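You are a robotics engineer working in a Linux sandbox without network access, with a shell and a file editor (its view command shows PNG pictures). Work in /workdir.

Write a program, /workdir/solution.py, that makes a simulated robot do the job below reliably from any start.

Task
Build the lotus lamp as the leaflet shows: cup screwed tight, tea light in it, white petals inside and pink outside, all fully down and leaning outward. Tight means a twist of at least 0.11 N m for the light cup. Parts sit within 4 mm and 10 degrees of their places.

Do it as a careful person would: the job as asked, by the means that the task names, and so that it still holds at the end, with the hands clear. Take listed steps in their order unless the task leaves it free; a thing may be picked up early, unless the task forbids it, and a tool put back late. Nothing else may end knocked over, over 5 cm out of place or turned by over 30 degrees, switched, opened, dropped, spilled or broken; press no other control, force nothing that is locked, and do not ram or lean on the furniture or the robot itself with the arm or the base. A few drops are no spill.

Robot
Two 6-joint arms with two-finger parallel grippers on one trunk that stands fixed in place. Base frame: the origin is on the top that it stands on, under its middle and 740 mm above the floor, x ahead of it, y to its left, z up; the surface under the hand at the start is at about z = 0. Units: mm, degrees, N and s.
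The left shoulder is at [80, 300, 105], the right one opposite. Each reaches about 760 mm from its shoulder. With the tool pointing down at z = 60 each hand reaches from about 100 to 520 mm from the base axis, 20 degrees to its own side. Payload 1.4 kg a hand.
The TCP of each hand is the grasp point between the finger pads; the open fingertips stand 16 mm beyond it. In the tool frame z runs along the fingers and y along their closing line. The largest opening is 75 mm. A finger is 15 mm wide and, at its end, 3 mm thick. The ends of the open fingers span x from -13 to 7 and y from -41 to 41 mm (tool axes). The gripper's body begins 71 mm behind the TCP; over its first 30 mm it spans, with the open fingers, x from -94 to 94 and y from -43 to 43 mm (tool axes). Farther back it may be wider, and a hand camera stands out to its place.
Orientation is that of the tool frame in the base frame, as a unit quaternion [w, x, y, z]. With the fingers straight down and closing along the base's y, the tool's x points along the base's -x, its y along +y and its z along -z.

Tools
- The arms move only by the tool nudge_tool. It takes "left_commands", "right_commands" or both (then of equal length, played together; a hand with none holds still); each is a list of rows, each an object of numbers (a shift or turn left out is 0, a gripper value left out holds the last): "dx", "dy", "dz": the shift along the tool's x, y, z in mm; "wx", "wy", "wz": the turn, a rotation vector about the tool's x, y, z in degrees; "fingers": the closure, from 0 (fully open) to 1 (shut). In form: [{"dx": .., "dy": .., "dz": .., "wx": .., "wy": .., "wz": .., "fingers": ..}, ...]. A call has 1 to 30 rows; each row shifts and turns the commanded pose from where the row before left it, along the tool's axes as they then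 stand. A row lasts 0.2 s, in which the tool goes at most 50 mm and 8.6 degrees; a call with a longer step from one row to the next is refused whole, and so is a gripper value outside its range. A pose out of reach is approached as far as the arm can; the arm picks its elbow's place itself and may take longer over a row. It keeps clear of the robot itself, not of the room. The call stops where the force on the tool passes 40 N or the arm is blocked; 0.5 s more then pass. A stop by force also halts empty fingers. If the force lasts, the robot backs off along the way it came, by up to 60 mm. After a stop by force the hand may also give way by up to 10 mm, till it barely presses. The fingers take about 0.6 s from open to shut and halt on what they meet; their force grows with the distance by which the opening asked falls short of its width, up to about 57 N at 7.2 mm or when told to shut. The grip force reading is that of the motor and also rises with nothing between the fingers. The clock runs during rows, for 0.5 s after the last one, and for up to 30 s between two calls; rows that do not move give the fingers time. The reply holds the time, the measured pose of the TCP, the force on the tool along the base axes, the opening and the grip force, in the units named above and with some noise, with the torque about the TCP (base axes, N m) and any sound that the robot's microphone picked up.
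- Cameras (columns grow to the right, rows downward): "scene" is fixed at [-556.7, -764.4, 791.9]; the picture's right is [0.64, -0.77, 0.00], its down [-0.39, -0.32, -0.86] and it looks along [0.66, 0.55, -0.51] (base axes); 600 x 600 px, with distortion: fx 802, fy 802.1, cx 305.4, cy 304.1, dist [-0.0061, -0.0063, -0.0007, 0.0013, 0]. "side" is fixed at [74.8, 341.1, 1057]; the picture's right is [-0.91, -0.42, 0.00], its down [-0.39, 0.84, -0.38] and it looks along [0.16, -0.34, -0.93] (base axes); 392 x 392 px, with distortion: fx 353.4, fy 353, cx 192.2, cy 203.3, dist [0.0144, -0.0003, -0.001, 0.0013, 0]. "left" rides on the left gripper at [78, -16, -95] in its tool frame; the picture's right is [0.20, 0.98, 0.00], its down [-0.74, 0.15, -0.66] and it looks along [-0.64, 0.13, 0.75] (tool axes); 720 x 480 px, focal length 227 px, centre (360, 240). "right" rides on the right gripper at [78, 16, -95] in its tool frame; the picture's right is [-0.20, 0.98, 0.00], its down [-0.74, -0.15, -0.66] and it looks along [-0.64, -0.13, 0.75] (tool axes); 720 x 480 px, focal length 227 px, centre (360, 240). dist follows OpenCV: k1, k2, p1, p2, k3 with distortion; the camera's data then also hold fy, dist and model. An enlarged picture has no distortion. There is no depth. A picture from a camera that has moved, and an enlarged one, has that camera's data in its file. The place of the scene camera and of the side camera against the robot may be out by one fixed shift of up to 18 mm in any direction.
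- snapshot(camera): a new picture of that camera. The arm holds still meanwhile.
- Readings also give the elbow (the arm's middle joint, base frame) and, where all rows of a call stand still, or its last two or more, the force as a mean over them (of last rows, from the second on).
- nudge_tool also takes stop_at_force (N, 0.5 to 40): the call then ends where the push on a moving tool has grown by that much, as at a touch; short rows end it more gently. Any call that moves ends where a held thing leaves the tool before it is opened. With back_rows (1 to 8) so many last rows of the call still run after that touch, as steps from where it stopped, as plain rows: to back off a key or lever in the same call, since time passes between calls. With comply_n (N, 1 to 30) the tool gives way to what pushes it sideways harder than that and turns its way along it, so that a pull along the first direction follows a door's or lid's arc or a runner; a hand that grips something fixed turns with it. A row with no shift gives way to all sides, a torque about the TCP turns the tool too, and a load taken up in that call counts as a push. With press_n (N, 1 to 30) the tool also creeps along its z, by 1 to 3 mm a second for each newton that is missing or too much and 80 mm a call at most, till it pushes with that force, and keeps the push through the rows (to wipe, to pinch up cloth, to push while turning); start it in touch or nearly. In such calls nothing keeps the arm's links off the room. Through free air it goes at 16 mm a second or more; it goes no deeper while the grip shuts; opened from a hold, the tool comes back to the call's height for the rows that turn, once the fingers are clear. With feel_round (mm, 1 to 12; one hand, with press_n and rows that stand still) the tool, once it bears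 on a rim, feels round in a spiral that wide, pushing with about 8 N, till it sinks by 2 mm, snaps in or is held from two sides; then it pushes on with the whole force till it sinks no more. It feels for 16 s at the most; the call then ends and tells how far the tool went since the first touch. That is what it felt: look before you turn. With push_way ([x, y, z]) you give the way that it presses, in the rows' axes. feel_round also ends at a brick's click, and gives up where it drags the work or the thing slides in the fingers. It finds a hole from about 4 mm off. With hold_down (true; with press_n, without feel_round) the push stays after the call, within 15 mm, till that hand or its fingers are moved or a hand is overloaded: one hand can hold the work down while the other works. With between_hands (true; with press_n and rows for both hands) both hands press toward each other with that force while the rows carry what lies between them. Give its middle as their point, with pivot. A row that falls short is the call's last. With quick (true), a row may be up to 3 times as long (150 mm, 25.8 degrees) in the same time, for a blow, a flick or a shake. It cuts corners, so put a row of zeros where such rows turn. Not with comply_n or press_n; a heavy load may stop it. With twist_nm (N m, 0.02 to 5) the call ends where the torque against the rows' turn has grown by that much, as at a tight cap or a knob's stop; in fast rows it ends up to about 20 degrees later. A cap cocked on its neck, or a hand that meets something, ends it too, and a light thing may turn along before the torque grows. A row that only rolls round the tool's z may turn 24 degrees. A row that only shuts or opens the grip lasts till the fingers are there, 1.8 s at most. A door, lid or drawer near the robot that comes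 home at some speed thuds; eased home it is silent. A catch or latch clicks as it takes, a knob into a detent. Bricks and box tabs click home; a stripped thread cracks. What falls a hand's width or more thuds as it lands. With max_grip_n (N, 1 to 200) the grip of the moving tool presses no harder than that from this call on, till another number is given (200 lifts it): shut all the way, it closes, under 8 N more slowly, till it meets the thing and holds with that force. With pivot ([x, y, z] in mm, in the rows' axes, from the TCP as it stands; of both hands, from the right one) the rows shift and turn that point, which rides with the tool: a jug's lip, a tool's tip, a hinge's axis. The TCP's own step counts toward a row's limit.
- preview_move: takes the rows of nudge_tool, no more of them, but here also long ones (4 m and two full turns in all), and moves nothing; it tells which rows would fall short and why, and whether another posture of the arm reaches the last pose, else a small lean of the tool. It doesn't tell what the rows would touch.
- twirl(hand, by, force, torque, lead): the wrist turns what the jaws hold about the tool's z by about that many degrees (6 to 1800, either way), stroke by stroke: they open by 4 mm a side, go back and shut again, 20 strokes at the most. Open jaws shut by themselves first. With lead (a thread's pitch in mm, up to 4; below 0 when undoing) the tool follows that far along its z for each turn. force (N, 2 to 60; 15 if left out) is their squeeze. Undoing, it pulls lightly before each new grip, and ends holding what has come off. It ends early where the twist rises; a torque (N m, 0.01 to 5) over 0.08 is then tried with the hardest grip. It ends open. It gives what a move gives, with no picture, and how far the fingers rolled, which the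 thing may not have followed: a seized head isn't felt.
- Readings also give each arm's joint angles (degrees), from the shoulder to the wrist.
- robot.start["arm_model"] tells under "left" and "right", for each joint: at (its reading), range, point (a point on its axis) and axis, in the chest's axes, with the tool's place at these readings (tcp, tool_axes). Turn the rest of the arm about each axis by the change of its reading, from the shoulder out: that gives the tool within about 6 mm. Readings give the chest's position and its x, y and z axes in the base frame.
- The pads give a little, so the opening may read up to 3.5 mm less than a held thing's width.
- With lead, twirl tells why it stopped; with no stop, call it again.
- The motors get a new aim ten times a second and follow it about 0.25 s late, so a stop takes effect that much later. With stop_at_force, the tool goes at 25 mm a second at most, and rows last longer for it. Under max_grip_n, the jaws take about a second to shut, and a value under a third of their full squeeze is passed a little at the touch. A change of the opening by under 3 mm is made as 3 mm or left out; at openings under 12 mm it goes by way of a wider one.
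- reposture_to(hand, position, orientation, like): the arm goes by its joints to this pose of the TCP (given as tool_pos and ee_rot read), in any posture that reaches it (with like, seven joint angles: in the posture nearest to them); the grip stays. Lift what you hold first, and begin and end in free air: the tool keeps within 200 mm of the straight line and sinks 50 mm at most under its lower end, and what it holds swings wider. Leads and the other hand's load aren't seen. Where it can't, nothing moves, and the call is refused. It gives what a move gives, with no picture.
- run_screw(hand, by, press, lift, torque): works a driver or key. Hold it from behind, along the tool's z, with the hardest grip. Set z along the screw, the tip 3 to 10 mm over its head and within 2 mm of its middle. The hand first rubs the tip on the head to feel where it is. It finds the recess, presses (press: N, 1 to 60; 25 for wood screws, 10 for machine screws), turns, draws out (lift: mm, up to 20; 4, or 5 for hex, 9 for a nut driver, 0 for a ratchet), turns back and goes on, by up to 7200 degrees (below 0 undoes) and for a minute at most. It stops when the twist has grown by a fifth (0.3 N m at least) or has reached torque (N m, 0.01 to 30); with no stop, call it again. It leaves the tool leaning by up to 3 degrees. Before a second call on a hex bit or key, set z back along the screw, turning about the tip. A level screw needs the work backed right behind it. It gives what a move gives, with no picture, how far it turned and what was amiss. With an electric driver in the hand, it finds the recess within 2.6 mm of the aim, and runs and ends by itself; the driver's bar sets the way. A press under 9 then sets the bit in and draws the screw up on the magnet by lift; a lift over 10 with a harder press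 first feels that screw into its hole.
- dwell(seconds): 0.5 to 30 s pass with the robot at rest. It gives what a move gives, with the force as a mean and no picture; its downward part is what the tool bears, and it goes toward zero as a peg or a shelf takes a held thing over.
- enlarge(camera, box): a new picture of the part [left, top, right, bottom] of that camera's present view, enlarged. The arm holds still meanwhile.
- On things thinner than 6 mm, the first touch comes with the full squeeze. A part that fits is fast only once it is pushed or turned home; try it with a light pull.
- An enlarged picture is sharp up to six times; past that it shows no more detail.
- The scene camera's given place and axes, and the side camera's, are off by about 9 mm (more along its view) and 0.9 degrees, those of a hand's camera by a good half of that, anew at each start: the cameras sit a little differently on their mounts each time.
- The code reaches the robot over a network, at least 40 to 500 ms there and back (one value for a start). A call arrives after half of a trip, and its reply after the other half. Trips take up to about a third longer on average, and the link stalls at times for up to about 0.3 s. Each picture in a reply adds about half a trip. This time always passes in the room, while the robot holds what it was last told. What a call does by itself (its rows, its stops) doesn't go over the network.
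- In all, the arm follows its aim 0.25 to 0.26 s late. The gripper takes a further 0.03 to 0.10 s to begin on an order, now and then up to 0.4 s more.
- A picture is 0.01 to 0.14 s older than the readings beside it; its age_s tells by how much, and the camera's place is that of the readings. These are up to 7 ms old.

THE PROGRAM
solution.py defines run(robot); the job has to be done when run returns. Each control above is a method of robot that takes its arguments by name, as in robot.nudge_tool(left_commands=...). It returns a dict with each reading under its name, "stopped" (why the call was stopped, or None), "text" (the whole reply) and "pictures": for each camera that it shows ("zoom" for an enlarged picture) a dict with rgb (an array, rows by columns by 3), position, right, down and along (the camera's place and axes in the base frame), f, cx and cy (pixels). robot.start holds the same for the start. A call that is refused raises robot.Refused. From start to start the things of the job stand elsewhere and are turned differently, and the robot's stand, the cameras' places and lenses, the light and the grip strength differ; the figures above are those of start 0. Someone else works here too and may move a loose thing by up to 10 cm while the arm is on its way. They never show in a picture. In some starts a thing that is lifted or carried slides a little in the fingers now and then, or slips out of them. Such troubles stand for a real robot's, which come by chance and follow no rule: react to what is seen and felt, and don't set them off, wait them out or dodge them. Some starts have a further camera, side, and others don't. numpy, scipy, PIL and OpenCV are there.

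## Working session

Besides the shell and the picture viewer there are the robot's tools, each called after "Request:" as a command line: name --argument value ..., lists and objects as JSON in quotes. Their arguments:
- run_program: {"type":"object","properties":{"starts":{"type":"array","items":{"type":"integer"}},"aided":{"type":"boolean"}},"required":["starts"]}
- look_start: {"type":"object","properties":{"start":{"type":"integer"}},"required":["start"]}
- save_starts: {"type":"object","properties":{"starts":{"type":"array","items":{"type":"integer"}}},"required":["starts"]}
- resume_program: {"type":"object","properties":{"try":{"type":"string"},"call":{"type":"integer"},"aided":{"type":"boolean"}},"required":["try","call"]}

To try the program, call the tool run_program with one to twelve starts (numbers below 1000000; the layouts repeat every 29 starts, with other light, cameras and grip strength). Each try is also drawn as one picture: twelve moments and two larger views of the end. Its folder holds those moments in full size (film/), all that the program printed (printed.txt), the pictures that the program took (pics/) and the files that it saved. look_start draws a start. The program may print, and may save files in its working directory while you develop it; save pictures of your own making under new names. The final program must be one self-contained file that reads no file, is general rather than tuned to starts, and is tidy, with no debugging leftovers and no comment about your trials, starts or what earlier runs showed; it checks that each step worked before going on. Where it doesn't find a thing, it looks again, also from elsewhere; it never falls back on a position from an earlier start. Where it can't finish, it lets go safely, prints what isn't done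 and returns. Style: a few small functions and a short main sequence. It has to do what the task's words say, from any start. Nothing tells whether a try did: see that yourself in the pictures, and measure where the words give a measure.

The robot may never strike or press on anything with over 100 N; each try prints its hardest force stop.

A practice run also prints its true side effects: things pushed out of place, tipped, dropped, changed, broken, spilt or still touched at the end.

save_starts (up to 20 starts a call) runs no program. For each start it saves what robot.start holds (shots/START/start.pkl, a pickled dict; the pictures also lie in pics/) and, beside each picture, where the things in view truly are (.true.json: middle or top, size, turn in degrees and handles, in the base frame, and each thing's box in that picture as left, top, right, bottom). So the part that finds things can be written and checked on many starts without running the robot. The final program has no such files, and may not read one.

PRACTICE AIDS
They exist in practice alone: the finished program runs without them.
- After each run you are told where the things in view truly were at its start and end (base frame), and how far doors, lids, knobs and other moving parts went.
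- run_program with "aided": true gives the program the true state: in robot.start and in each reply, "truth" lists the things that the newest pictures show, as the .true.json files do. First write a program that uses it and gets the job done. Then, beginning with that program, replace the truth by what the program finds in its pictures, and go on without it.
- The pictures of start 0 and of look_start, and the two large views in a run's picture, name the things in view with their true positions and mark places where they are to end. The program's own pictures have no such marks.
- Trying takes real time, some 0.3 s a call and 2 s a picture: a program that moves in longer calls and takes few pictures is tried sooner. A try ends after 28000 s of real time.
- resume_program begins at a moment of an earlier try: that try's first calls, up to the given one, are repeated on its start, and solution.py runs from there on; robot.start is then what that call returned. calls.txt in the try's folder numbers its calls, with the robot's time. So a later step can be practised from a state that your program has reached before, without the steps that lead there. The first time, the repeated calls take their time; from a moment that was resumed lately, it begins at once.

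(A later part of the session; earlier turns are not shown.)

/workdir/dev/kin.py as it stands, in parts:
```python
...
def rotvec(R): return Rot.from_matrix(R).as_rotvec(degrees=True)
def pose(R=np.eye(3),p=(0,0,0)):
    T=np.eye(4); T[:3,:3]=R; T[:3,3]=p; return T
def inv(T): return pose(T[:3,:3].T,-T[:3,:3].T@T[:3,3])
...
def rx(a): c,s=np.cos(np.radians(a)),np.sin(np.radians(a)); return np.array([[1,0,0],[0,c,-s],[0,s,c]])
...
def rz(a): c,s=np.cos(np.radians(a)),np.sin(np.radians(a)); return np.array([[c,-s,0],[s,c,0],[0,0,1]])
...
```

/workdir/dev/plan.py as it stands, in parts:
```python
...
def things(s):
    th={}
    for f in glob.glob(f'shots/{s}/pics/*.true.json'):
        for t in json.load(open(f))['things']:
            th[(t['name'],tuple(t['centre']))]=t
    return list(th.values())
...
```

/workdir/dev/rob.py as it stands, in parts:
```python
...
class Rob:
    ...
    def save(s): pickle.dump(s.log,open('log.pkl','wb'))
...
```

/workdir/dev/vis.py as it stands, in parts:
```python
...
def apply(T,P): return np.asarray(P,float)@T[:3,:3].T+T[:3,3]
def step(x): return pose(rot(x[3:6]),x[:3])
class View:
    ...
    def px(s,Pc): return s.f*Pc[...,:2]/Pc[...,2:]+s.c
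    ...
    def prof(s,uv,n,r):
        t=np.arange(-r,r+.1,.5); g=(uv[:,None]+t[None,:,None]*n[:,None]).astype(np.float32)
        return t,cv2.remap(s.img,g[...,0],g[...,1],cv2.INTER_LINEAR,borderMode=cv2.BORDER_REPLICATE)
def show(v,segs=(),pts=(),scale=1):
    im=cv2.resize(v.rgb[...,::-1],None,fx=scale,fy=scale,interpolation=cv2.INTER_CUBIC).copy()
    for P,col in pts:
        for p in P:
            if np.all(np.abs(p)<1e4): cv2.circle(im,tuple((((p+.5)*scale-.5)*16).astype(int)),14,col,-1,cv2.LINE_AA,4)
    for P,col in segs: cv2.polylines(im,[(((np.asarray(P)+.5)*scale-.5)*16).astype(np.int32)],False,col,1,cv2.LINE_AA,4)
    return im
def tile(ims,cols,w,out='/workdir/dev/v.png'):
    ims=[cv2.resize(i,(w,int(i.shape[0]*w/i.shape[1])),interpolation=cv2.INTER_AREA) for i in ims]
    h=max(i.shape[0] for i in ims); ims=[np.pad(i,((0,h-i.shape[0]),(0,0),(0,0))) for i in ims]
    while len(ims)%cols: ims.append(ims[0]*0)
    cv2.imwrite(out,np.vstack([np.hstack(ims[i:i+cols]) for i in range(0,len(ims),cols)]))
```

View /workdir/dev/v.png

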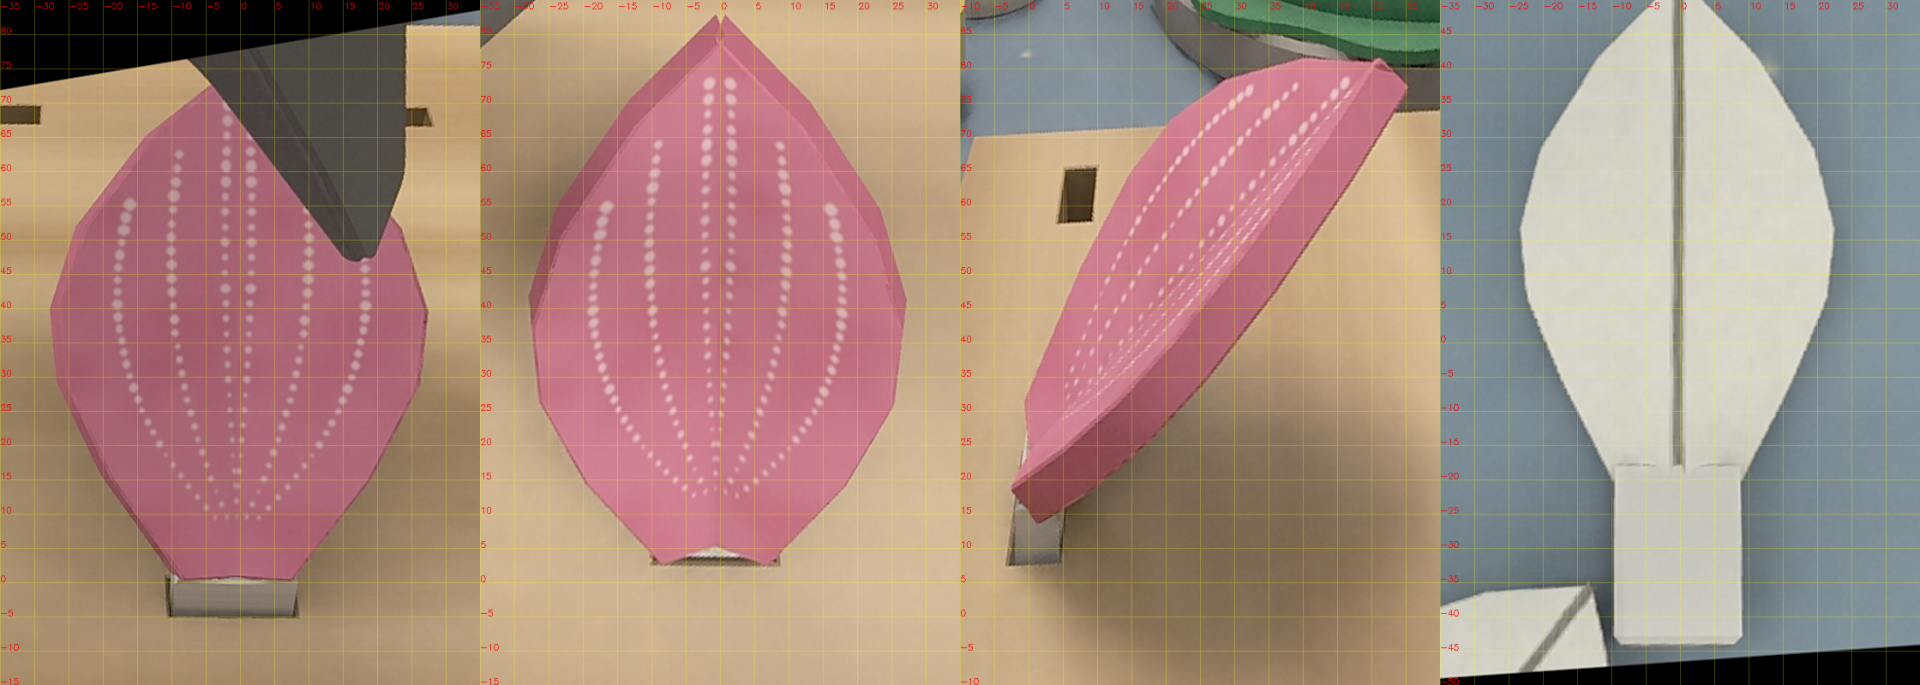

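```bash
cd /workdir; cat > dev/petfit.py <<'E'
import pickle,sys
from vis import *
def parts(g):
    tw,tt,tl,y0,z0,lean,cup,th,ch=g[:9]; u=np.r_[0,g[9:15]]; w=np.r_[g[15:21],.3]
    tab=np.array([[a*(tw/2-c),b*(tt/2-c),z] for a in(1,-1) for b in(1,-1) for c,z in((ch,0),(0,ch*g[21]),(0,tl))])
    K=pose(rx(-lean),(0,y0,z0)); out=[tab]
    half=np.array([[x,y,z] for y in(-th/2,th/2) for x,z in [*zip(w,u),(0,u[-1]),(0,0)]])@rz(-cup).T
    return [tab,apply(K,half),apply(K,half*[-1,1,1])]
def sil(v,T,ps,gap=6):
    """returns index triples (part,i,j), fraction, uv, normal"""
    U=[v.px(apply(T,p)) for p in ps]; H=[cv2.convexHull(u.astype(np.float32),returnPoints=False)[:,0] for u in U]
    base=np.cumsum([0]+[len(p) for p in ps]); I=[];J=[];F=[];UV=[];N=[]
    pl=[]
    for u,h in zip(U,H):
        d=u[np.roll(h,-1)]-u[h]; l=np.linalg.norm(d,axis=1); n=np.stack([d[:,1],-d[:,0]],1)/l[:,None]; pl.append((n,(n*u[h]).sum(1),l))
    for k,(u,h) in enumerate(zip(U,H)):
        for a,b,n,l in zip(h,np.roll(h,-1),pl[k][0],pl[k][2]):
            m=int(l/gap+.3)
            for f in (np.arange(m)+.5)/max(m,1):
                p=u[a]*(1-f)+u[b]*f
                if all((pl[o][0]@p-pl[o][1]).max()>2 for o in range(len(ps)) if o!=k): I.append(base[k]+a);J.append(base[k]+b);F.append(f);UV.append(p);N.append(n)
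    return np.array(I),np.array(J),np.array(F)[:,None],np.array(UV),np.array(N)
def find(v,uv,n,r):
    t,pr=v.prof(uv,n,r); L=np.log(pr+8); ch=L-L.mean(2,keepdims=True); f=np.concatenate([ch,L.mean(2,keepdims=True)*.25],2)
    d=np.linalg.norm(f[:,2:]-f[:,:-2],axis=2); t=t[1:-1]
    i=np.clip(np.argmax(d*np.exp(-(t/r)**2),1),1,len(t)-2); k=np.arange(len(i))
    ok=(d[k,i]>.03)&(np.abs(t[i])<r-1.2)
    g=np.linalg.norm(pr[:,2:]-pr[:,:-2],axis=2); w=g**2*(np.abs(t[None]-t[i][:,None])<=2); off=(w*t).sum(1)/w.sum(1)
    return uv+off[:,None]*n,ok&(uv>4).all(1)&(uv<[716,476]).all(1)
def fit(obs,g,sig,rs=(25,18,12,8,5,4,3,3,3)):
    """obs: list of dict(v,T) object pose in camera; each free with prior"""
    g0=g.copy()
    for it,r in enumerate(rs):
        H=np.diag(1/sig**2); gr=(g-g0)/sig**2; keep=[]; meds=[]
        for d in obs:
            v=d['v']
            for rep in range(2):
                I,J,F,uv,n=sil(v,d['T'],parts(g)); e,ok=find(v,uv,n,r); d['e']=e[ok]
                if 'zmin' in d: V=np.vstack(parts(g)); ok&=(V[I]*(1-F)+V[J]*F)[:,2]>d['zmin']
                def res(T,V): return ((v.px(apply(T,V[I]*(1-F)+V[J]*F))-e)*n).sum(1)[ok]/.3
                def full(T,V): D=inv(d['T0']@pose(p=(0,10,45)))@T@pose(p=(0,10,45)); return np.r_[D[:3,3]/d['sp'],rotvec(D[:3,:3])/d['sr']]
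                V=np.vstack(parts(g)); sc=max(r/4,.4)/.3 if r>3 else 1.3
                for k in range(3):
                    r0=res(d['T'],V); w=1/np.sqrt(1+(r0/sc)**2)/max(1,sc/2); fr=lambda T,V:np.r_[res(T,V)*w,full(T,V)]
                    r1=fr(d['T'],V); A=np.array([fr(d['T']@step(e_*.01),V)-r1 for e_ in np.eye(6)]).T/.01
                    d['T']=d['T']@step(-np.linalg.lstsq(A,r1,rcond=None)[0])
            r1=fr(d['T'],V); B=np.array([fr(d['T'],np.vstack(parts(g+e_*.01)))-r1 for e_ in np.eye(len(g))]).T/.01
            Q=np.linalg.pinv(A)@B; B=B-A@Q; H+=B.T@B; gr+=B.T@r1; keep.append(Q); meds.append(np.median(abs(r0))*.3)
        if it>=1:
            dx=-np.linalg.solve(H,gr); g=g+dx
            for d,Q in zip(obs,keep): d['T']=d['T']@step(-Q@dx)
    print(np.round(meds,2)); print(dict(zip(NAMES,g.round(2).tolist()))); print(np.sqrt(np.diag(np.linalg.inv(H))).round(2))
    V=np.vstack(parts(g)); print('size',np.ptp(V,axis=0).round(1),'centre',((V.max(0)+V.min(0))/2).round(1))
    return g
NAMES='tw tt tl y0 z0 lean cup th ch u1 u2 u3 u4 u5 u6 w0 w1 w2 w3 w4 w5 chk'.split()
PINK=np.array([18.4,6.2,25,0,24,42,12,7,.7,14,27,39,52,65,78,8.5,19.5,26,27.5,24,14.5,1.5])
WHITE=np.array([18.4,6.2,25,0,24,18,12,7,.7,13,26,35.5,47,59,71,8.5,15.5,21.5,22.7,20,12,1.5])
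SIG=np.r_[1,1,2,1.5,2,5,5,2,.3,[3]*6,[2]*6,.3]
def truepose(t,g):
    V=np.vstack(parts(g)); c=(V.max(0)+V.min(0))/2
    sgn=1 if t['tilt']>85 else -1
    return pose(rz(t['yaw'])@rx(sgn*t['tilt']),t['centre'])@pose(p=-c)
if __name__=='__main__':
    ims=[]
    for g,tag,sz in((PINK,'lotus petal 55.0 3',55),(WHITE,'lotus petal 46.0 101',46)):
        obs=[]
        for s in(19,4,10):
            for l in pickle.load(open(f'runs/007_start{s}/log.pkl','rb')):
                if l['tag']!=tag: continue
                v=View(l['pic'])
                ts=[t for t in l['truth'] if t['name']=='lotus petal' and t['size'][0]==sz and t['tilt']==int(tag.split()[-1])]
                Ts=[inv(l['C'])@truepose(t,g) for t in ts]
                T=min(Ts,key=lambda T:np.linalg.norm(v.px(apply(T,[0,10,45]))-[360,240])+1e4*(T[2,3]<0))
                obs.append(dict(v=v,T=T,T0=T,sp=1.5,sr=1.5,**({'zmin':20} if sz==55 else {})))
        g=fit(obs,g,SIG); np.save(f'dev/g{sz}.npy',g)
        ims+=[show(d['v'],pts=[(sil(d['v'],d['T'],parts(g))[3],(255,0,0))]) for d in obs[:6]]
    tile(ims,4,480)
E
python3 dev/petfit.py
```

```text
[0.13 0.11 0.09 0.11 0.1  0.09 0.12 0.17 0.17 0.14 0.18 0.12 0.11 0.1
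 0.07 0.08 0.1  0.1 ]
{'tw': 18.09, 'tt': 6.03, 'tl': 27.42, 'y0': 0.06, 'z0': 25.77, 'lean': 41.87, 'cup': 16.07, 'th': 5.54, 'ch': 0.7, 'u1': 15.19, 'u2': 28.8, 'u3': 39.42, 'u4': 51.54, 'u5': 65.3, 'u6': 75.61, 'w0': 8.93, 'w1': 20.07, 'w2': 26.82, 'w3': 27.96, 'w4': 24.06, 'w5': 13.37, 'chk': 1.5}
[0.06 0.04 0.47 0.03 0.47 0.2  0.03 0.04 0.3  0.08 0.08 0.1  0.12 0.15
 0.17 0.04 0.06 0.06 0.06 0.06 0.05 0.3 ]
size [55.3 56.3 83.9] centre [ 0.  24.4 42. ]
[0.14 0.09 0.09 0.09 0.09 0.09 0.2  0.12 0.07 0.09 0.1  0.17]
{'tw': 18.29, 'tt': 4.44, 'tl': 24.97, 'y0': 0.29, 'z0': 24.6, 'lean': 16.53, 'cup': 14.51, 'th': 3.13, 'ch': 0.74, 'u1': 13.62, 'u2': 26.3, 'u3': 36.21, 'u4': 47.52, 'u5': 60.37, 'u6': 70.48, 'w0': 9.7, 'w1': 16.96, 'w2': 22.48, 'w3': 23.43, 'w4': 20.25, 'w5': 11.44, 'chk': 1.92}
[0.04 0.13 2.   0.3  0.96 0.22 0.13 0.12 0.05 1.01 1.   1.   1.   1.
 1.   0.53 0.1  0.05 0.05 0.05 0.05 0.25]
size [46.2 25.3 92.6] centre [ 0.   9.2 46.3]
```

View /workdir/dev/v.png

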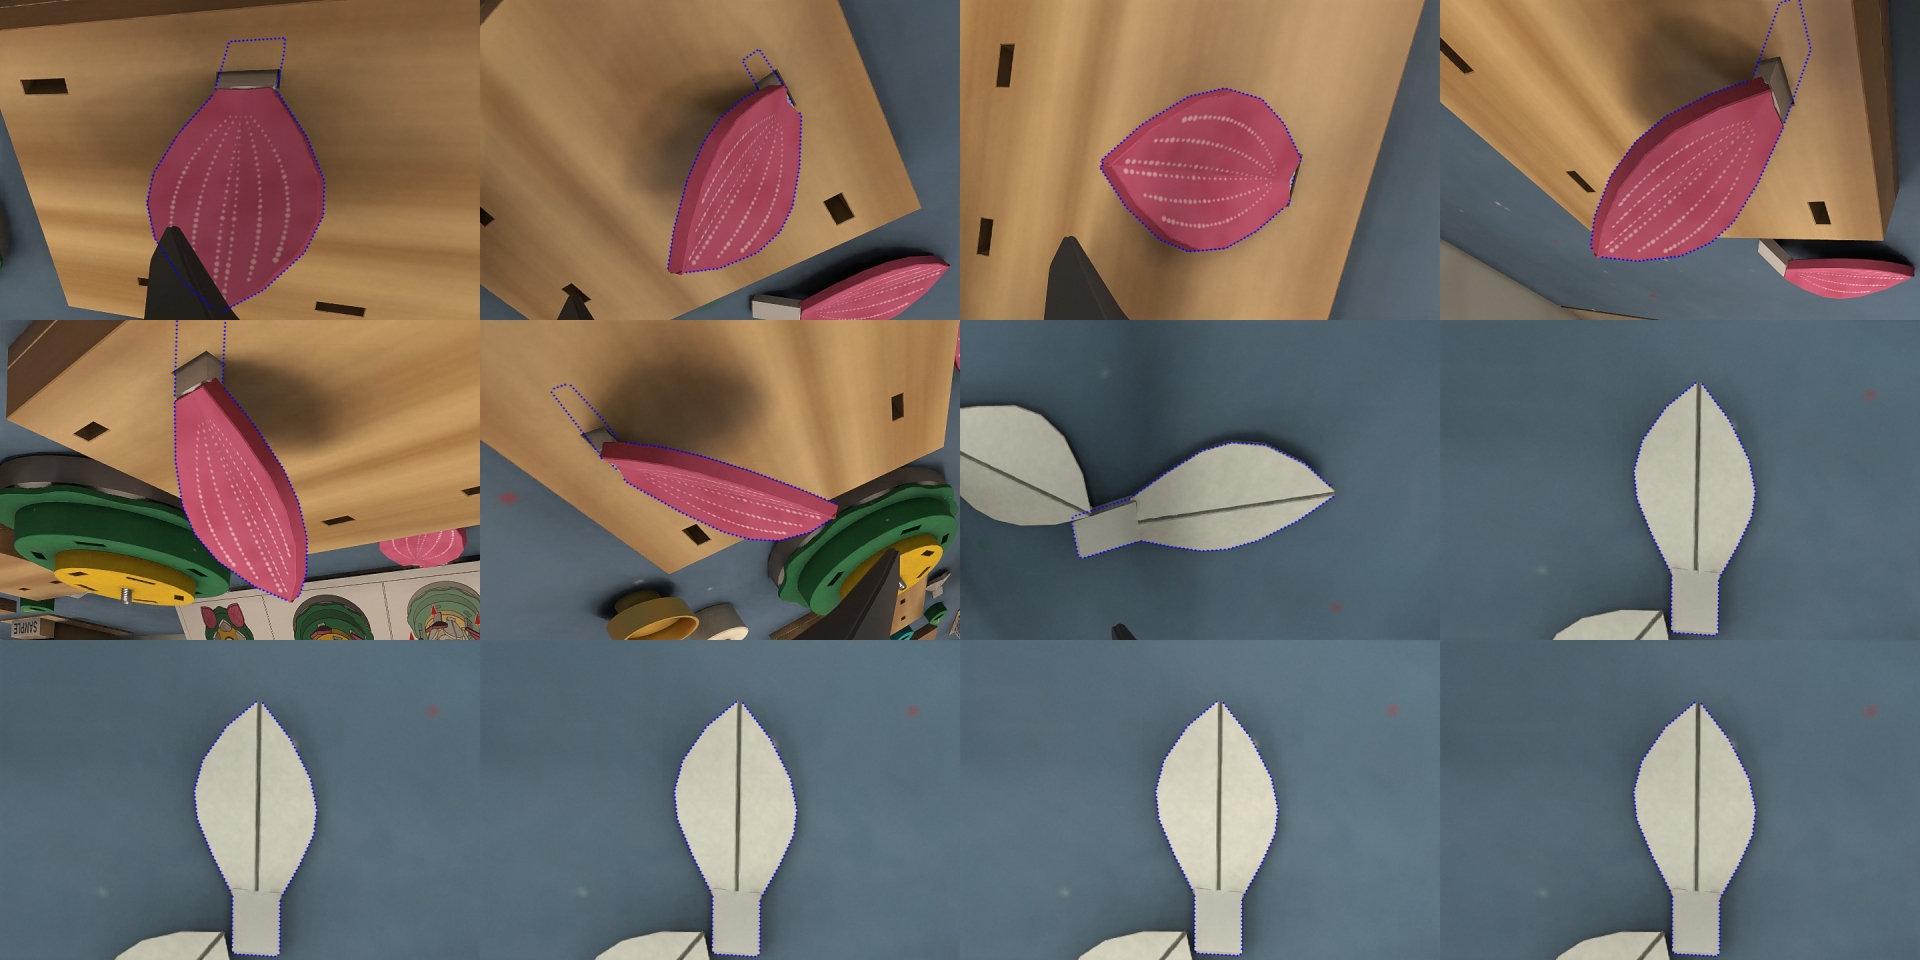

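```bash
cd /workdir; mkdir -p src; cat > src/a_geometry.py <<'E'
"""Builds the lotus lamp: cup, tea light, five white petals, five pink petals.

The arms are first calibrated against the lamp's base with their own cameras. Parts are found by
colour and measured by fitting their outlines. A petal is picked where it lies, passed between the
hands till it is held upright by the edges of its blade, and pushed into its slot.
Units: mm, degrees, N. Poses are 4 x 4 matrices; the table is z = 0.
"""
import itertools
from dataclasses import dataclass

import cv2
import numpy as np
from scipy import ndimage
from scipy.spatial import cKDTree
from scipy.spatial.transform import Rotation

cv2.setNumThreads(1)
RNG = np.random.default_rng(0)


class Trouble(Exception):
    """A step did not work."""


# ---------------------------------------------------------------- poses

def turn(axis, degrees):
    """Rotation(s) about the axis 'x', 'y' or 'z'."""
    a = np.radians(np.asarray(degrees, float))
    i, j = {'x': (1, 2), 'y': (2, 0), 'z': (0, 1)}[axis]
    T = np.tile(np.eye(4), a.shape + (1, 1))
    T[..., i, i] = T[..., j, j] = np.cos(a)
    T[..., j, i] = np.sin(a)
    T[..., i, j] = -np.sin(a)
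    return T


def shift(x=0., y=0., z=0.):
    offset = np.stack(np.broadcast_arrays(x, y, z), -1)
    T = np.tile(np.eye(4), offset.shape[:-1] + (1, 1))
    T[..., :3, 3] = offset
    return T


def motion(x):
    """Pose(s) from a shift and a rotation vector."""
    x = np.asarray(x, float)
    T = shift(*x[..., :3].T)
    T[..., :3, :3] = Rotation.from_rotvec(x[..., 3:], degrees=True).as_matrix()
    return T


def twist(T):
    """Shift and rotation vector of pose(s)."""
    return np.concatenate([T[..., :3, 3], Rotation.from_matrix(T[..., :3, :3]).as_rotvec(degrees=True)], -1)


def apply(T, points):
    """Points (n x 3, or one) moved by pose(s)."""
    points = np.asarray(points, float)
    moved = np.atleast_2d(points) @ np.swapaxes(T[..., :3, :3], -1, -2) + T[..., None, :3, 3]
    return moved[..., 0, :] if points.ndim == 1 else moved


def norm(v):
    return np.linalg.norm(v, axis=-1)


def unit(v):
    return v / np.maximum(norm(v), 1e-9)[..., None]


def apart(A, B):
    """Distance and angle between two poses."""
    d = twist(inv(A) @ B)
    return norm(d[..., :3]), norm(d[..., 3:])


def circle(radius, z=0., count=36):
    a = np.linspace(0, 2 * np.pi, count, endpoint=False)
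    return np.stack([radius * np.cos(a), radius * np.sin(a), np.full(count, float(z))], 1)


def grid(*axes):
    return np.stack(np.meshgrid(*axes, indexing='ij'), -1).reshape(-1, len(axes)).astype(float)


inv = np.linalg.inv

E
cat > src/b_parts.py <<'E'

# ---------------------------------------------------------------- the parts

class Petal:
    """A petal's shape. Its frame is at the foot of the tab: z up the tab, y the way the blade leans."""
    TAB = (18., 6., 27.)
    KNEE, FOLD, THICK = 25.5, 16., 5.5
    STATIONS = np.array([0, .2, .38, .52, .68, .86, 1])

    def __init__(self, colour, length, widths, lean, ring, top, phase):
        self.colour, self.lean = colour, lean
        self.slots = turn('z', phase - 90 + 72 * np.arange(5)) @ shift(0, ring, top)
        along, widths = length * self.STATIONS, np.array(widths)
        knee = shift(z=self.KNEE) @ turn('x', -lean)
        fold = knee @ turn('z', -self.FOLD)
        outline = [*zip(widths, along), (0, length), (0, 0)]
        half = apply(fold, [(x, side * self.THICK / 2, z) for x, z in outline for side in (-1, 1)])
        w, t, h = self.TAB
        tab = np.array([(a * (w / 2 - bevel), b * (t / 2 - bevel), z) for a in (-1, 1) for b in (-1, 1)
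                        for bevel, z in ((.7, 0), (0, 1), (0, h))])
        self.solids = [tab, half, half * [-1, 1, 1]]
        self.corners = np.vstack(self.solids)
        skin = apply(fold, [(share * np.interp(z, along, widths), side * self.THICK / 2, z) for side in (-1, 1)
                            for z in np.linspace(0, length, 20) for share in (0, .25, .5, .75, 1)])
        self.blade = np.vstack([skin, skin * [-1, 1, 1]])
        self.skin = np.vstack([self.blade, grid(np.linspace(-9, 9, 5), (-3, 3), np.linspace(0, 24, 7))])
        widest = half[half[:, 0].argmax()]
        self.width, self.waist = 2 * widest[0], widest * [0, 1, 1]


YELLOW_TOP, GREEN_TOP, SLOT, SLOT_DEPTH = 53., 40.9, (19.1, 6.8), 19.
WHITE = Petal('white', 70., (9, 16.9, 22.4, 23.4, 20.2, 11.3, .3), 18., 37.5, YELLOW_TOP, 0)
PINK = Petal('pink', 75.8, (9, 20.1, 26.8, 28., 24.1, 13.4, .3), 42., 60., GREEN_TOP, 36)

E
cat > src/c_arm.py <<'E'

# ---------------------------------------------------------------- the arms

UPPER, FORE, CRANK, WRIST, HAND, OFFSET = 264., 245., 60., 73.9, 166.4, 43.7
LOW = np.array([-148, -88, 2, -88, -88, -118.])
HIGH = np.array([148, 118, 175, 88, 88, 118.])
LINKS = (('z', (0, 0, 0)), ('y', (20, 0, 0)), ('y', (0, 0, UPPER)), ('y', (-CRANK, 0, FORE)),
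         ('x', (0, 0, WRIST)), ('z', (0, 0, 0)))
FINGER_ROWS = ((13.5, -2, 4.5, 2.3, 3), (7, -8, 4, 2.8, 4), (0, -14, 4, 3.5, 4), (-8, -20, 3, 4.5, 4),
               (-18, -27, 2, 6.5, 4), (-30, -34, 0, 9, 4), (-44, -48, -4, 13, 4))
LINK_BALLS = {0: [(0, 0, -60, 50), (15, 0, 0, 55)],
              1: [(0, 0, z, 42) for z in (60, 120, 180)] + [(0, 0, 264, 55)],
              2: [(-55, 0, z, 40) for z in (20, 70, 120, 170, 210)],
              3: [(0, 0, 0, 44), (0, 0, 40, 36), (-66, 0, 74, 42)]}


def chain(q):
    """The six link frames and the tool frame, from the shoulder's frame."""
    frames, T = [], np.eye(4)
    for k, (axis, offset) in enumerate(LINKS):
        T = T @ shift(*offset) @ turn(axis, q[..., k])
        frames.append(T)
    return frames + [T @ shift(OFFSET, 0, HAND)]


def unchain(T):
    """Joint angles for tool pose(s), and by how much they are within reach."""
    x, z = T[..., :3, 0], T[..., :3, 2]
    w = T[..., :3, 3] - HAND * z - OFFSET * x
    swing = np.arctan2(w[..., 1], w[..., 0])
    c, s = np.cos(swing), np.sin(swing)
    (x_out, x_left), (z_out, z_left) = [(c * v[..., 0] + s * v[..., 1], c * v[..., 1] - s * v[..., 0]) for v in (x, z)]
    yaw = np.arcsin(np.clip(-z_left, -1, 1))
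    pitch = np.arctan2(z_out, z[..., 2]) % (2 * np.pi)
    out, up = norm(w[..., :2]) - 20 - WRIST * np.sin(pitch), w[..., 2] - WRIST * np.cos(pitch)
    fore, span = np.hypot(FORE, CRANK), np.hypot(out, up)
    bend = np.arccos(np.clip((span ** 2 - UPPER ** 2 - fore ** 2) / (2 * UPPER * fore), -1, 1))
    lift = np.arctan2(out, up) - np.arctan2(fore * np.sin(bend), UPPER + fore * np.cos(bend))
    elbow = bend + np.arctan2(CRANK, FORE)
    roll = np.arctan2(x_left * np.cos(yaw) + (x_out * np.sin(pitch) + x[..., 2] * np.cos(pitch)) * np.sin(yaw),
                      x_out * np.cos(pitch) - x[..., 2] * np.sin(pitch))
    q = np.degrees(np.stack([swing, lift, elbow, pitch - lift - elbow, yaw, roll], -1))
    return q, (UPPER + fore - span) / 2


def gripper_balls(side, width):
    """Balls (x, y, z, radius) that fill the gripper, in the tool frame; the fingers come first."""
    balls = [(x, s * (width / 2 + r), z, r) for z, x0, x1, r, n in FINGER_ROWS
             for x in np.linspace(x0, x1, n) for s in (-1, 1)]
    balls += [(x, s * (width / 2 + 19), -62, 14) for x in np.linspace(-84, -4, 5) for s in (-1, 1)]
    balls += [(x, y, -75, 14) for x in (-80, -56, -32, -8) for y in (-33, -11, 11, 33)]
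    balls += [(-44, 0, z, 32) for z in (-105, -135, -165)] + [(-76, 0, -98, 20), (85, -17 * side, -104, 22)]
    balls += [(x, -side * (x + 20) / 6, -115, 8) for x in (-5, 10, 25, 40, 55)]
    return np.array(balls, float)

E
cat > dev/study.py <<'E'
import sys,time
src=''.join(open('/workdir/src/'+f).read() for f in('a_geometry.py','b_parts.py','c_arm.py')); exec(src)
from plan import things
SIDE={'L':1,'R':-1}
def ik(h,T):
    q,m=unchain(shift(-60,-300*SIDE[h],-105)@T); return q,np.minimum(m,np.minimum(q-LOW,HIGH-q).min(-1))
def balls(h,q,w):
    F=[shift(60,300*SIDE[h],105)@f for f in chain(q)]; G=gripper_balls(SIDE[h],w)
    P=[apply(F[6],G[:,:3])]; R=[G[:,3]]
    for k in (2,3): b=np.array(LINK_BALLS[k],float); P.append(apply(F[k],b[:,:3])); R.append(b[:,3])
    return np.concatenate(P,-2),np.concatenate(R)
def grasp(pt,beta,flip,depth):
    # tool pose in petal frame; beta: body tilt towards +y
    return shift(*pt)@turn('x',-beta)@turn('z',90*flip)@turn('y',180)@shift(-1,0,-depth)
def cyl(P,c,r,top):
    a=norm(P[...,:2]-c)-r; b=P[...,2]-top
    return np.hypot(np.maximum(a,0),np.maximum(b,0))+np.minimum(np.maximum(a,b),0)
def box(P,T,half):
    d=np.abs(apply(inv(T),P.reshape(-1,3)))-half
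    return (norm(np.maximum(d,0))+np.minimum(d.max(-1),0)).reshape(P.shape[:-1])
if __name__=='__main__':
  print(WHITE.width,WHITE.waist,PINK.width,PINK.waist,np.ptp(WHITE.corners,axis=0),np.ptp(PINK.corners,axis=0))
  betas=np.arange(-70,81,10.)
  for s in range(29):
    th=things(s); b=[t for t in th if t['name']=='lotus base'][0]; B=shift(*b['centre'][:2])@turn('z',b['yaw']-18); c=B[:2,3]
    lx=601 if s==10 else 646
    line=f"{s:2d} {b['centre'][:2]} "
    for kind in(WHITE,PINK):
        for k in range(5):
            others=[apply(B@kk.slots[j]@shift(z=-SLOT_DEPTH)@turn('x',-2),kk.skin) for kk in((WHITE,) if kind is WHITE else(WHITE,PINK)) for j in range(5) if not(kk is kind and j==k)]
            tree=cKDTree(np.vstack(others+[apply(B,circle(2,112))]))
            out=''
            for h in 'LR':
                okb=set()
                for flip in(1,-1):
                    ok=np.ones(len(betas),bool); G=grasp(kind.waist,betas,flip,6)
                    for dz,w,back in((30,kind.width,0),(0,kind.width+5,0),(0,kind.width+5,20)):
                        q,m=ik(h,B@kind.slots[k]@shift(z=dz-SLOT_DEPTH)@G@shift(z=-back)); P,R=balls(h,q,w)
                        d=np.minimum.reduce([P[...,2]-27,tree.query(P)[0],cyl(P,c,49,53),cyl(P,c,74,41),cyl(P,c,23,95),box(P,shift(lx,c[1],133)@turn('y',26.4),[3,260,150])-5])-R
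                        ok&=(m>3)&(d.min(-1)>1)
                    okb|=set(betas[ok])
                if okb: out+=f"{h}{min(okb):.0f}:{max(okb):.0f}"
            line+=f"{out or '--':>16}"
        line+=' |'
    print(line)
E
cd dev; python3 study.py
```

```text
46.50305282690682 [ 0.          7.62807479 61.29471322] 55.346660429539355 [ 0.         22.60345549 58.18721693] [46.50305283 29.01868804 92.91638618] [55.34666043 56.49260784 83.65453545]Traceback (most recent call last):
  File "/workdir/dev/study.py", line 25, in <module>
    th=things(s); b=[t for t in th if t['name']=='lotus base'][0]; B=shift(*b['centre'][:2])@turn('z',b['yaw']-18); c=B[:2,3]
                    ~~~~~~~~~~~~~~~~~~~~~~~~~~~~~~~~~~~~~~~~~~^^^
IndexError: list index out of range
```

```bash
cd /workdir; sed -i 's/TAB = (18., 6., 27.)/TAB = (18., 6., 25.)/; s/KNEE, FOLD, THICK = 25.5/KNEE, FOLD, THICK = 24./' src/b_parts.py; python3 dev/study.py | sed 's/  */ /g'
```

```text
46.50305282690682 [ 0. 7.62807479 59.79471322] 55.346660429539355 [ 0. 22.60345549 56.68721693] [46.50305283 29.01868804 91.41638618] [55.34666043 56.49260784 82.15453545]
 0 [387.0, 7.0] L10:70R-50:-20 L10:70R30:40 R10:70 L-50:-20R10:60L-50:-20R-50:-20 | L30:60 L20:60R30:60 L-20:-20R30:60 -- L-20:-20 |
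 1 [408.0, 181.0] L-50:10R40:70 L-50:-10L-50:-10R-50:-50 L0:70 L0:70R60:70 | L-20:-10R40:60 L-20:-10 L-20:20 L30:60 L-10:60R30:60 |
 2 [429.0, 104.0] L-50:-10R30:70 L-50:-20L-50:-10R-50:-40 L10:70 L10:70R40:70 | L-20:-20R40:60 L-20:-20 L-20:20 L30:60 L-10:60R30:60 |
 3 [394.0, -111.0] L-50:-50R0:70L-50:-40R-50:-10 R-50:-10 L20:70R-50:0 L20:70R0:70 | R-20:20 R-20:-20 L10:60R-20:-10 L30:60R-20:60 R30:60 |
 4 [424.0, -90.0] L-50:-50R10:70L-50:-40R-50:-10 R-50:-20 L20:70R-50:-10 L30:70R10:70 | R-20:0 R-20:-20 L20:60R-20:-20 L30:60R-10:60 R30:60 |
 5 [438.0, 223.0] L0:70 L-10:70R50:70 L-50:-10 L-50:-10 L-10:40 | L30:60R50:60 L-20:-10R50:60 L-20:-20 L-20:-10 L20:60 |
 6 [377.0, -5.0] L-50:-20R-50:-10 R-50:-20 L10:70R-50:-30 L0:70R10:70 L-50:-20R10:70 | L-20:-20 L10:60R-20:-20 L30:60R-10:60 R30:60 -- |
 7 [410.0, 35.0] L20:40R-50:-30 L10:70 L10:70R10:70 L-50:-20R10:70L-50:-20R-50:-30 | L30:60 L30:60R10:60 L-20:-20R30:60 -- L-20:-20 |
 8 [378.0, 285.0] L-20:50R50:70 L-50:0 L-50:0 L-20:60 L0:70 | L-20:0 L-20:-10 L-20:10 L30:60 L10:60R50:60 |
 9 [402.0, 88.0] L-50:0R20:70 L-50:-20 L-50:0R-50:-40 L0:70R-50:-50 L0:70R30:70 | L-20:-20R30:60 L-20:-20 L-20:50 L30:60 L-20:50R30:60 |
10 [340.0, 26.0] L-50:-10R-50:-10 L-10:30R-50:-20 L0:70R-50:-10 L0:70R10:70 L-50:-10R10:70 | L-20:-10 L10:60R-20:-20 L30:60R-10:60 L-20:-10R30:60 L-20:-20R-10:30 |
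11 [398.0, 67.0] L-50:-10R20:70 L-50:-20L-50:-10R-50:-30 L10:70R-50:-40 L10:70R20:70 | L-20:-20R10:60 L-20:-20 L-10:50 L30:60 L-20:50R30:60 |
12 [403.0, 43.0] L0:70R-50:-30 L10:70R30:70 R10:70 L-50:-20L-50:-20R-50:-30 | L30:60 L0:60R30:60 L-20:-20R30:60 -- L-20:-20 |
13 [432.0, 93.0] L-50:-20 R-50:-40 L10:70 L10:70R30:70 L-50:-20R30:70 | L-20:-20 L-10:60 L30:60R30:60 L-20:-10R30:60 L-20:-20 |
14 [396.0, 13.0] L-50:-30R10:70 L-50:-20L-50:-10R-50:-30 L10:70R-50:-30 L10:70R20:70 | R0:60 -- L0:30 L30:60 L0:50R30:60 |
15 [355.0, 180.0] L-50:10R30:70 L-50:-10 L-50:0R-50:-50 L-10:70 L0:70R40:70 | L-20:0R20:60 L-20:-10 L-20:30 L30:60 L-20:60R30:60 |
16 [365.0, -23.0] L-50:-20R10:70L-50:-20R-50:-10L-50:-50R-50:-20 L10:70R-50:-10 L10:70R10:70 | R-10:60 R-20:-20 L0:60R-20:-20 L30:60R-20:30 R30:60 |
17 [421.0, 110.0] R-50:-40 L10:70 L0:70R30:70 L-50:-20R30:70L-50:-20R-50:-50 | L0:60 L30:60R20:60 L-20:-10R30:60 L-20:-20 L-20:-20 |
18 [397.0, -1.0] L-50:-10R10:70L-50:-20R-50:-30L-50:-40R-50:-20 L10:70R-50:-30 L10:70R10:70 | R0:50 -- L0:60 L30:60R20:20 R30:60 |
19 [381.0, -1.0] L-50:-10R10:70L-50:-20R-50:-40L-50:-30R-50:-20 L10:70R-50:-20 L10:70R10:70 | R0:60 -- L0:50 L30:60 L0:30R30:60 |
20 [411.0, 10.0] L-50:-30R10:70 L-50:-30L-50:-30R-50:-30 L10:70R-50:-30 L10:70R20:70 | R0:60 -- -- L30:60 L10:50R30:60 |
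21 [392.0, 200.0] L-40:20R40:70 L-50:-10 L-50:-10 L-10:70 L0:70R50:70 | L-20:-10R30:60 L-20:-10 L-20:10 L30:60 L-10:60R30:60 |
22 [403.0, -9.0] L-50:-30R10:70L-50:-30R-50:-30 R-50:-20 L10:70R-50:-30 L20:70R10:70 | R10:30 -- L0:60 L30:60R0:50 R30:60 |
23 [395.0, 210.0] L-30:30R40:70 L-50:-10 L-50:-10 L-10:70 L0:70 | L-20:0R50:60 L-20:-10 L-20:10 L30:60 L0:60R30:60 |
24 [384.0, -96.0] L-50:-50R0:70 L-50:-40R-50:0 R-50:-10 L20:70R-50:0 L30:70R0:70 | R-20:50 R-20:-10 L20:60R-20:-10 L30:60R-20:50 R30:60 |
25 [380.0, 107.0] L-50:10R20:70 L-50:-10L-50:-10R-50:-40 L0:70R-50:-40 L0:70R20:70 | L-20:-10R20:60 L-20:-10 L-20:20 L30:60 L-20:60R30:60 |
26 [404.0, -82.0] L-50:-50R10:70L-50:-40R-50:-10 R-50:-20 L20:70R-50:-10 L30:70R10:70 | R-20:30 R-20:-20 L10:60R-20:-20 L30:60R-10:60 R30:60 |
27 [392.0, 0.0] L-50:-10R10:70L-50:-20R-50:-30L-50:-30R-50:-20 L10:70R-50:-10 L10:70R10:70 | R0:60 -- L0:60 L30:60 R30:60 |
28 [391.0, 19.0] L-50:-20R-50:-30 R-50:-30 L10:70 L0:70R10:70 L-50:-20R10:70 | L-20:-20 L10:60 L30:60R0:60 L-20:-20R30:60 -- |
```

```bash
cd /workdir; cat > dev/study2.py <<'E'
exec(open('/workdir/dev/study.py').read().split("if __name__")[0])
def fgrasp(kind,half,gam,flip):
    L=70 if kind is WHITE else 75.8
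    fold=shift(z=24)@turn('x',-kind.lean)@turn('z',-16*half)
    c=np.array([half*kind.width*.27,0,L*.56])
    return fold@shift(*c)@turn('y',half*gam)@turn('z',90-90*flip)@turn('y',180)@shift(0,0,-8)
gam=np.arange(-20,121,10.)
for s in (0,1,3,5,8,10,12,13,18,20,22,28):
    th=things(s); b=[t for t in th if t['name']=='lotus base'][0]; B=shift(*b['centre'][:2])@turn('z',b['yaw']-18); c=B[:2,3]
    lx=601 if s==10 else 646
    line=f"{s:2d} {b['centre'][:2]} "
    for kind in(WHITE,PINK):
        for k in range(5):
            others=[apply(B@kk.slots[j]@shift(z=-SLOT_DEPTH)@turn('x',-2),kk.skin) for kk in((WHITE,) if kind is WHITE else(WHITE,PINK)) for j in range(5) if not(kk is kind and j==k)]
            tree=cKDTree(np.vstack(others+[apply(B,circle(2,112))])); own=cKDTree(kind.skin)
            out=''
            for h in 'LR':
                okb=set()
                for flip,half in itertools.product((1,-1),(1,-1)):
                    ok=np.ones(len(gam),bool); G=fgrasp(kind,half,gam,flip)
                    gb=gripper_balls(1,6.5); ok&=(own.query(apply(G,gb[:,:3]))[0]-gb[:,3]).min(-1)>-.3
                    for dz,w,back in((30,6,0),(0,14,0),(0,14,20)):
                        q,m=ik(h,B@kind.slots[k]@shift(z=dz-SLOT_DEPTH)@G@shift(z=-back)); P,R=balls(h,q,w)
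                        d=np.minimum.reduce([P[...,2]-27,tree.query(P)[0],cyl(P,c,49,53),cyl(P,c,74,41),cyl(P,c,23,95),box(P,shift(lx,c[1],133)@turn('y',26.4),[3,260,150])-5])-R
                        ok&=(m>5)&(d.min(-1)>3)
                    okb|=set(gam[ok]*half)
                if okb: out+=f"{h}{min(okb):.0f}:{max(okb):.0f}({len(okb)})"
            line+=f" {out or '--'}"
        line+=' |'
    print(line)
E
python3 dev/study2.py
```

```text
 0 [387.0, 7.0]  L-50:-10(5)R-50:-50(1) L-20:30(6)R-50:-10(5) L20:50(4)R-20:20(5) L50:50(1)R10:50(5) L-50:-40(2)R40:50(2) | L-60:30(10)R-70:-40(4) L-10:70(9)R-70:20(10) L40:70(4)R-20:70(10) R40:80(5) L-80:-30(6) |
 1 [408.0, 181.0]  L10:50(5)R20:20(1) R50:50(1) L-50:-30(3) L-50:0(6) L-20:50(8)R-50:-40(2) | L50:70(3)R20:80(7) L-80:-80(1)R80:80(1) L-80:-20(7) L-40:40(9)R-70:-40(4) L-0:70(8)R-50:20(8) |
 3 [394.0, -111.0]  L50:50(1)R-0:50(6) R30:50(3) L-50:-30(3) L-50:20(8)R-50:-20(4) L20:50(4)R-50:20(8) | R20:80(7) L-80:-70(2)R70:80(2) L-80:-10(8)R-70:-50(3) L-30:50(9)R-70:0(8) L40:70(4)R-40:40(9) |
 5 [438.0, 223.0]  L-20:20(5)R-50:-50(1) L-0:50(6) L30:50(3)R50:50(1) L-50:-40(2) L-50:-10(5) | L-30:60(10)R-70:-0(8) L30:70(5)R0:80(9) R70:80(2) L-80:-40(5) L-80:20(11)R-70:-70(1) |
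 8 [378.0, 285.0]  L-0:50(6) L30:50(3) L-50:-30(3) L-50:0(6) L-20:20(5) | L30:70(5)R20:80(7) -- L-80:-30(6) L-60:20(9)R-70:-70(1) L-20:70(10)R-70:20(10) |
10 [340.0, 26.0]  L-50:-40(2)R30:50(3) L-50:-10(5) L-30:20(6)R-50:-30(3) L-0:50(6)R-50:10(7) L30:50(3)R-0:50(6) | L-80:-40(5)R70:80(2) L-80:10(10)R-70:-60(2) L-30:60(10)R-70:-10(7) L30:70(5)R-40:40(9) R10:80(8) |
12 [403.0, 43.0]  L-50:-10(5)R-50:-50(1) L-20:40(7)R-50:-20(4) L20:50(4)R-20:20(5) L50:50(1)R20:50(4) L-50:-30(3) | L-50:30(9)R-70:-40(4) L-10:70(9)R-70:20(10) L50:70(3)R-10:80(10) R50:80(4) L-80:-30(6) |
13 [432.0, 93.0]  R50:50(1) L-50:-20(4) L-50:20(8)R-50:-40(2) L-0:50(6)R-50:20(8) L30:50(3)R20:50(4) | L-80:-50(4) L-80:0(9) L-40:40(9)R-70:-20(6) L20:70(6)R-40:40(9) R30:80(6) |
18 [397.0, -1.0]  L30:50(3)R0:50(6) R30:50(3) L-50:-30(3) L-50:20(8)R-50:-30(3) L-0:50(6)R-50:0(6) | R10:80(8) L-80:-60(3)R70:80(2) L-80:0(9)R-70:-70(1) L-40:40(9)R-70:-10(7) L20:70(6)R-40:40(9) |
20 [411.0, 10.0]  L30:50(3)R-20:50(8) R30:50(3) L-50:-30(3) L-50:0(6)R-50:-30(3) L0:50(6)R-50:-10(5) | L70:70(1)R-0:80(9) L-80:-70(2)R60:80(3) L-80:-10(8) L-40:40(9)R-70:-20(6) L10:70(7)R-40:40(9) |
22 [403.0, -9.0]  L30:50(3)R0:50(6) R30:50(3) L-50:-30(3) L-50:20(8)R-50:-30(3) L10:50(5)R-50:0(6) | R10:80(8) L-80:-60(3)R70:80(2) L-80:0(9)R-70:-70(1) L-40:40(9)R-70:-10(7) L20:70(6)R-40:40(9) |
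28 [391.0, 19.0]  L-50:-50(1)R30:50(3) L-50:-20(4) L-40:20(7)R-50:-30(3) L10:50(5)R-50:20(8) L30:50(3)R-0:50(6) | L-80:-50(4)R80:80(1) L-80:10(10)R-70:-60(2) L-30:50(9)R-70:0(8) L30:70(5)R-40:40(9) R20:80(7) |
```

```bash
cd /workdir; cat > dev/col.py <<'E'
import pickle,numpy as np,cv2
ims=[];rows=[]
for s in range(29):
    d=pickle.load(open(f'shots/{s}/start.pkl','rb'))
    for h in('left','right'):
        im=cv2.blur(d['pictures'][h]['rgb'],(3,3)).astype(float)+4
        a=np.log(im[...,0]/im[...,1]); b=np.log(im[...,2]/im[...,1])
        m=(b-a>.2)&(a>-.6)&(im[...,1]>35)
        f=(slice(310,350),slice(235,265)) if h=='left' else (slice(310,350),slice(455,485))
        rows.append([np.median(a[m]),np.median(b[m]),np.median(im[...,1][m]),np.median(a[f]),np.median(b[f]),np.median(im[...,1][f])])
rows=np.array(rows); print(np.percentile(rows,[0,10,50,90,100],axis=0).round(2))
H=np.zeros((2,600,600,3)); 
for k,runs in enumerate((['006_start27'],['007_start19'])):
  for r in runs:
    for l in pickle.load(open(f'runs/{r}/log.pkl','rb')):
        if l['cam']!='left': continue
        rgb=cv2.blur(l['pic']['rgb'],(3,3))[::2,::2].reshape(-1,3); im=rgb+4.
        a=np.log(im[:,0]/im[:,1]); b=np.log(im[:,2]/im[:,1])
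        u=np.clip(((a+1.3)*200).astype(int),0,599); v=np.clip(((1-b)*200).astype(int),0,599)
        cnt=np.zeros((600,600)); np.add.at(cnt,(v,u),1); ok=cnt[v,u]>3
        H[k,v[ok],u[ok]]=rgb[ok]
H[H.sum(-1)==0]=255
ims=[]
for h in H:
    h=h.astype(np.uint8)[...,::-1].copy()
    for t in np.arange(-2,2,.5):
        cv2.line(h,(int((t+1.3)*200),0),(int((t+1.3)*200),600),(200,200,200)); cv2.putText(h,str(t),(int((t+1.3)*200),12),0,.4,(0,0,0))
        cv2.line(h,(0,int((1-t)*200)),(600,int((1-t)*200)),(200,200,200)); cv2.putText(h,str(t),(0,int((1-t)*200)),0,.4,(0,0,0))
    ims.append(h)
cv2.imwrite('dev/v.png',np.hstack(ims))
for r in ('006_start27','007_start19'):
    o=[]
    for l in pickle.load(open(f'runs/{r}/log.pkl','rb')):
        if l['cam']!='left': continue
        im=cv2.blur(l['pic']['rgb'],(3,3)).astype(float)+4
        a=np.log(im[...,0]/im[...,1]); b=np.log(im[...,2]/im[...,1]); m=(b-a>.15)&(a>-.6)&(im[...,1]>35)
        if m.mean()>.03: o.append(f"{np.median(a[m]):.2f},{np.median(b[m]):.2f},{np.median(im[...,1][m]):.0f}")
    print(r,' '.join(o))
E
python3 dev/col.py
```

```text
[[-3.700e-01  4.000e-02  6.700e+01 -1.000e-01 -2.300e-01  2.900e+01]
 [-2.100e-01  7.000e-02  7.970e+01  0.000e+00 -1.500e-01  3.070e+01]
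 [-1.500e-01  8.000e-02  9.350e+01  6.000e-02 -1.000e-01  3.500e+01]
 [-1.300e-01  1.100e-01  1.081e+02  1.100e-01 -6.000e-02  4.200e+01]
 [-1.300e-01  4.300e-01  1.340e+02  1.400e-01 -3.000e-02  6.300e+01]]
006_start27 -0.12,0.07,99 -0.11,0.07,74 -0.11,0.07,90 -0.12,0.07,86 -0.11,0.07,80 -0.11,0.07,76 -0.12,0.07,73 -0.11,0.07,86 -0.11,0.07,94 -0.11,0.07,86 -0.11,0.07,92 -0.11,0.08,94 -0.10,0.07,94 -0.11,0.07,95 -0.11,0.08,98 -0.11,0.07,81 -0.11,0.07,79
007_start19 -0.13,0.09,79 -0.12,0.09,92 -0.13,0.09,82 -0.13,0.09,80 -0.13,0.09,85 -0.14,0.09,95 -0.13,0.08,90 -0.13,0.10,87 -0.11,0.08,96 -0.13,0.09,99 -0.12,0.08,94 -0.13,0.09,101 -0.13,0.10,105 -0.12,0.09,98 -0.13,0.10,93 -0.11,0.09,105 -0.11,0.09,102 -0.13,0.10,103 -0.13,0.09,75 -0.13,0.10,100 -0.14,0.09,88 -0.14,0.09,86 -0.14,0.09,89
```

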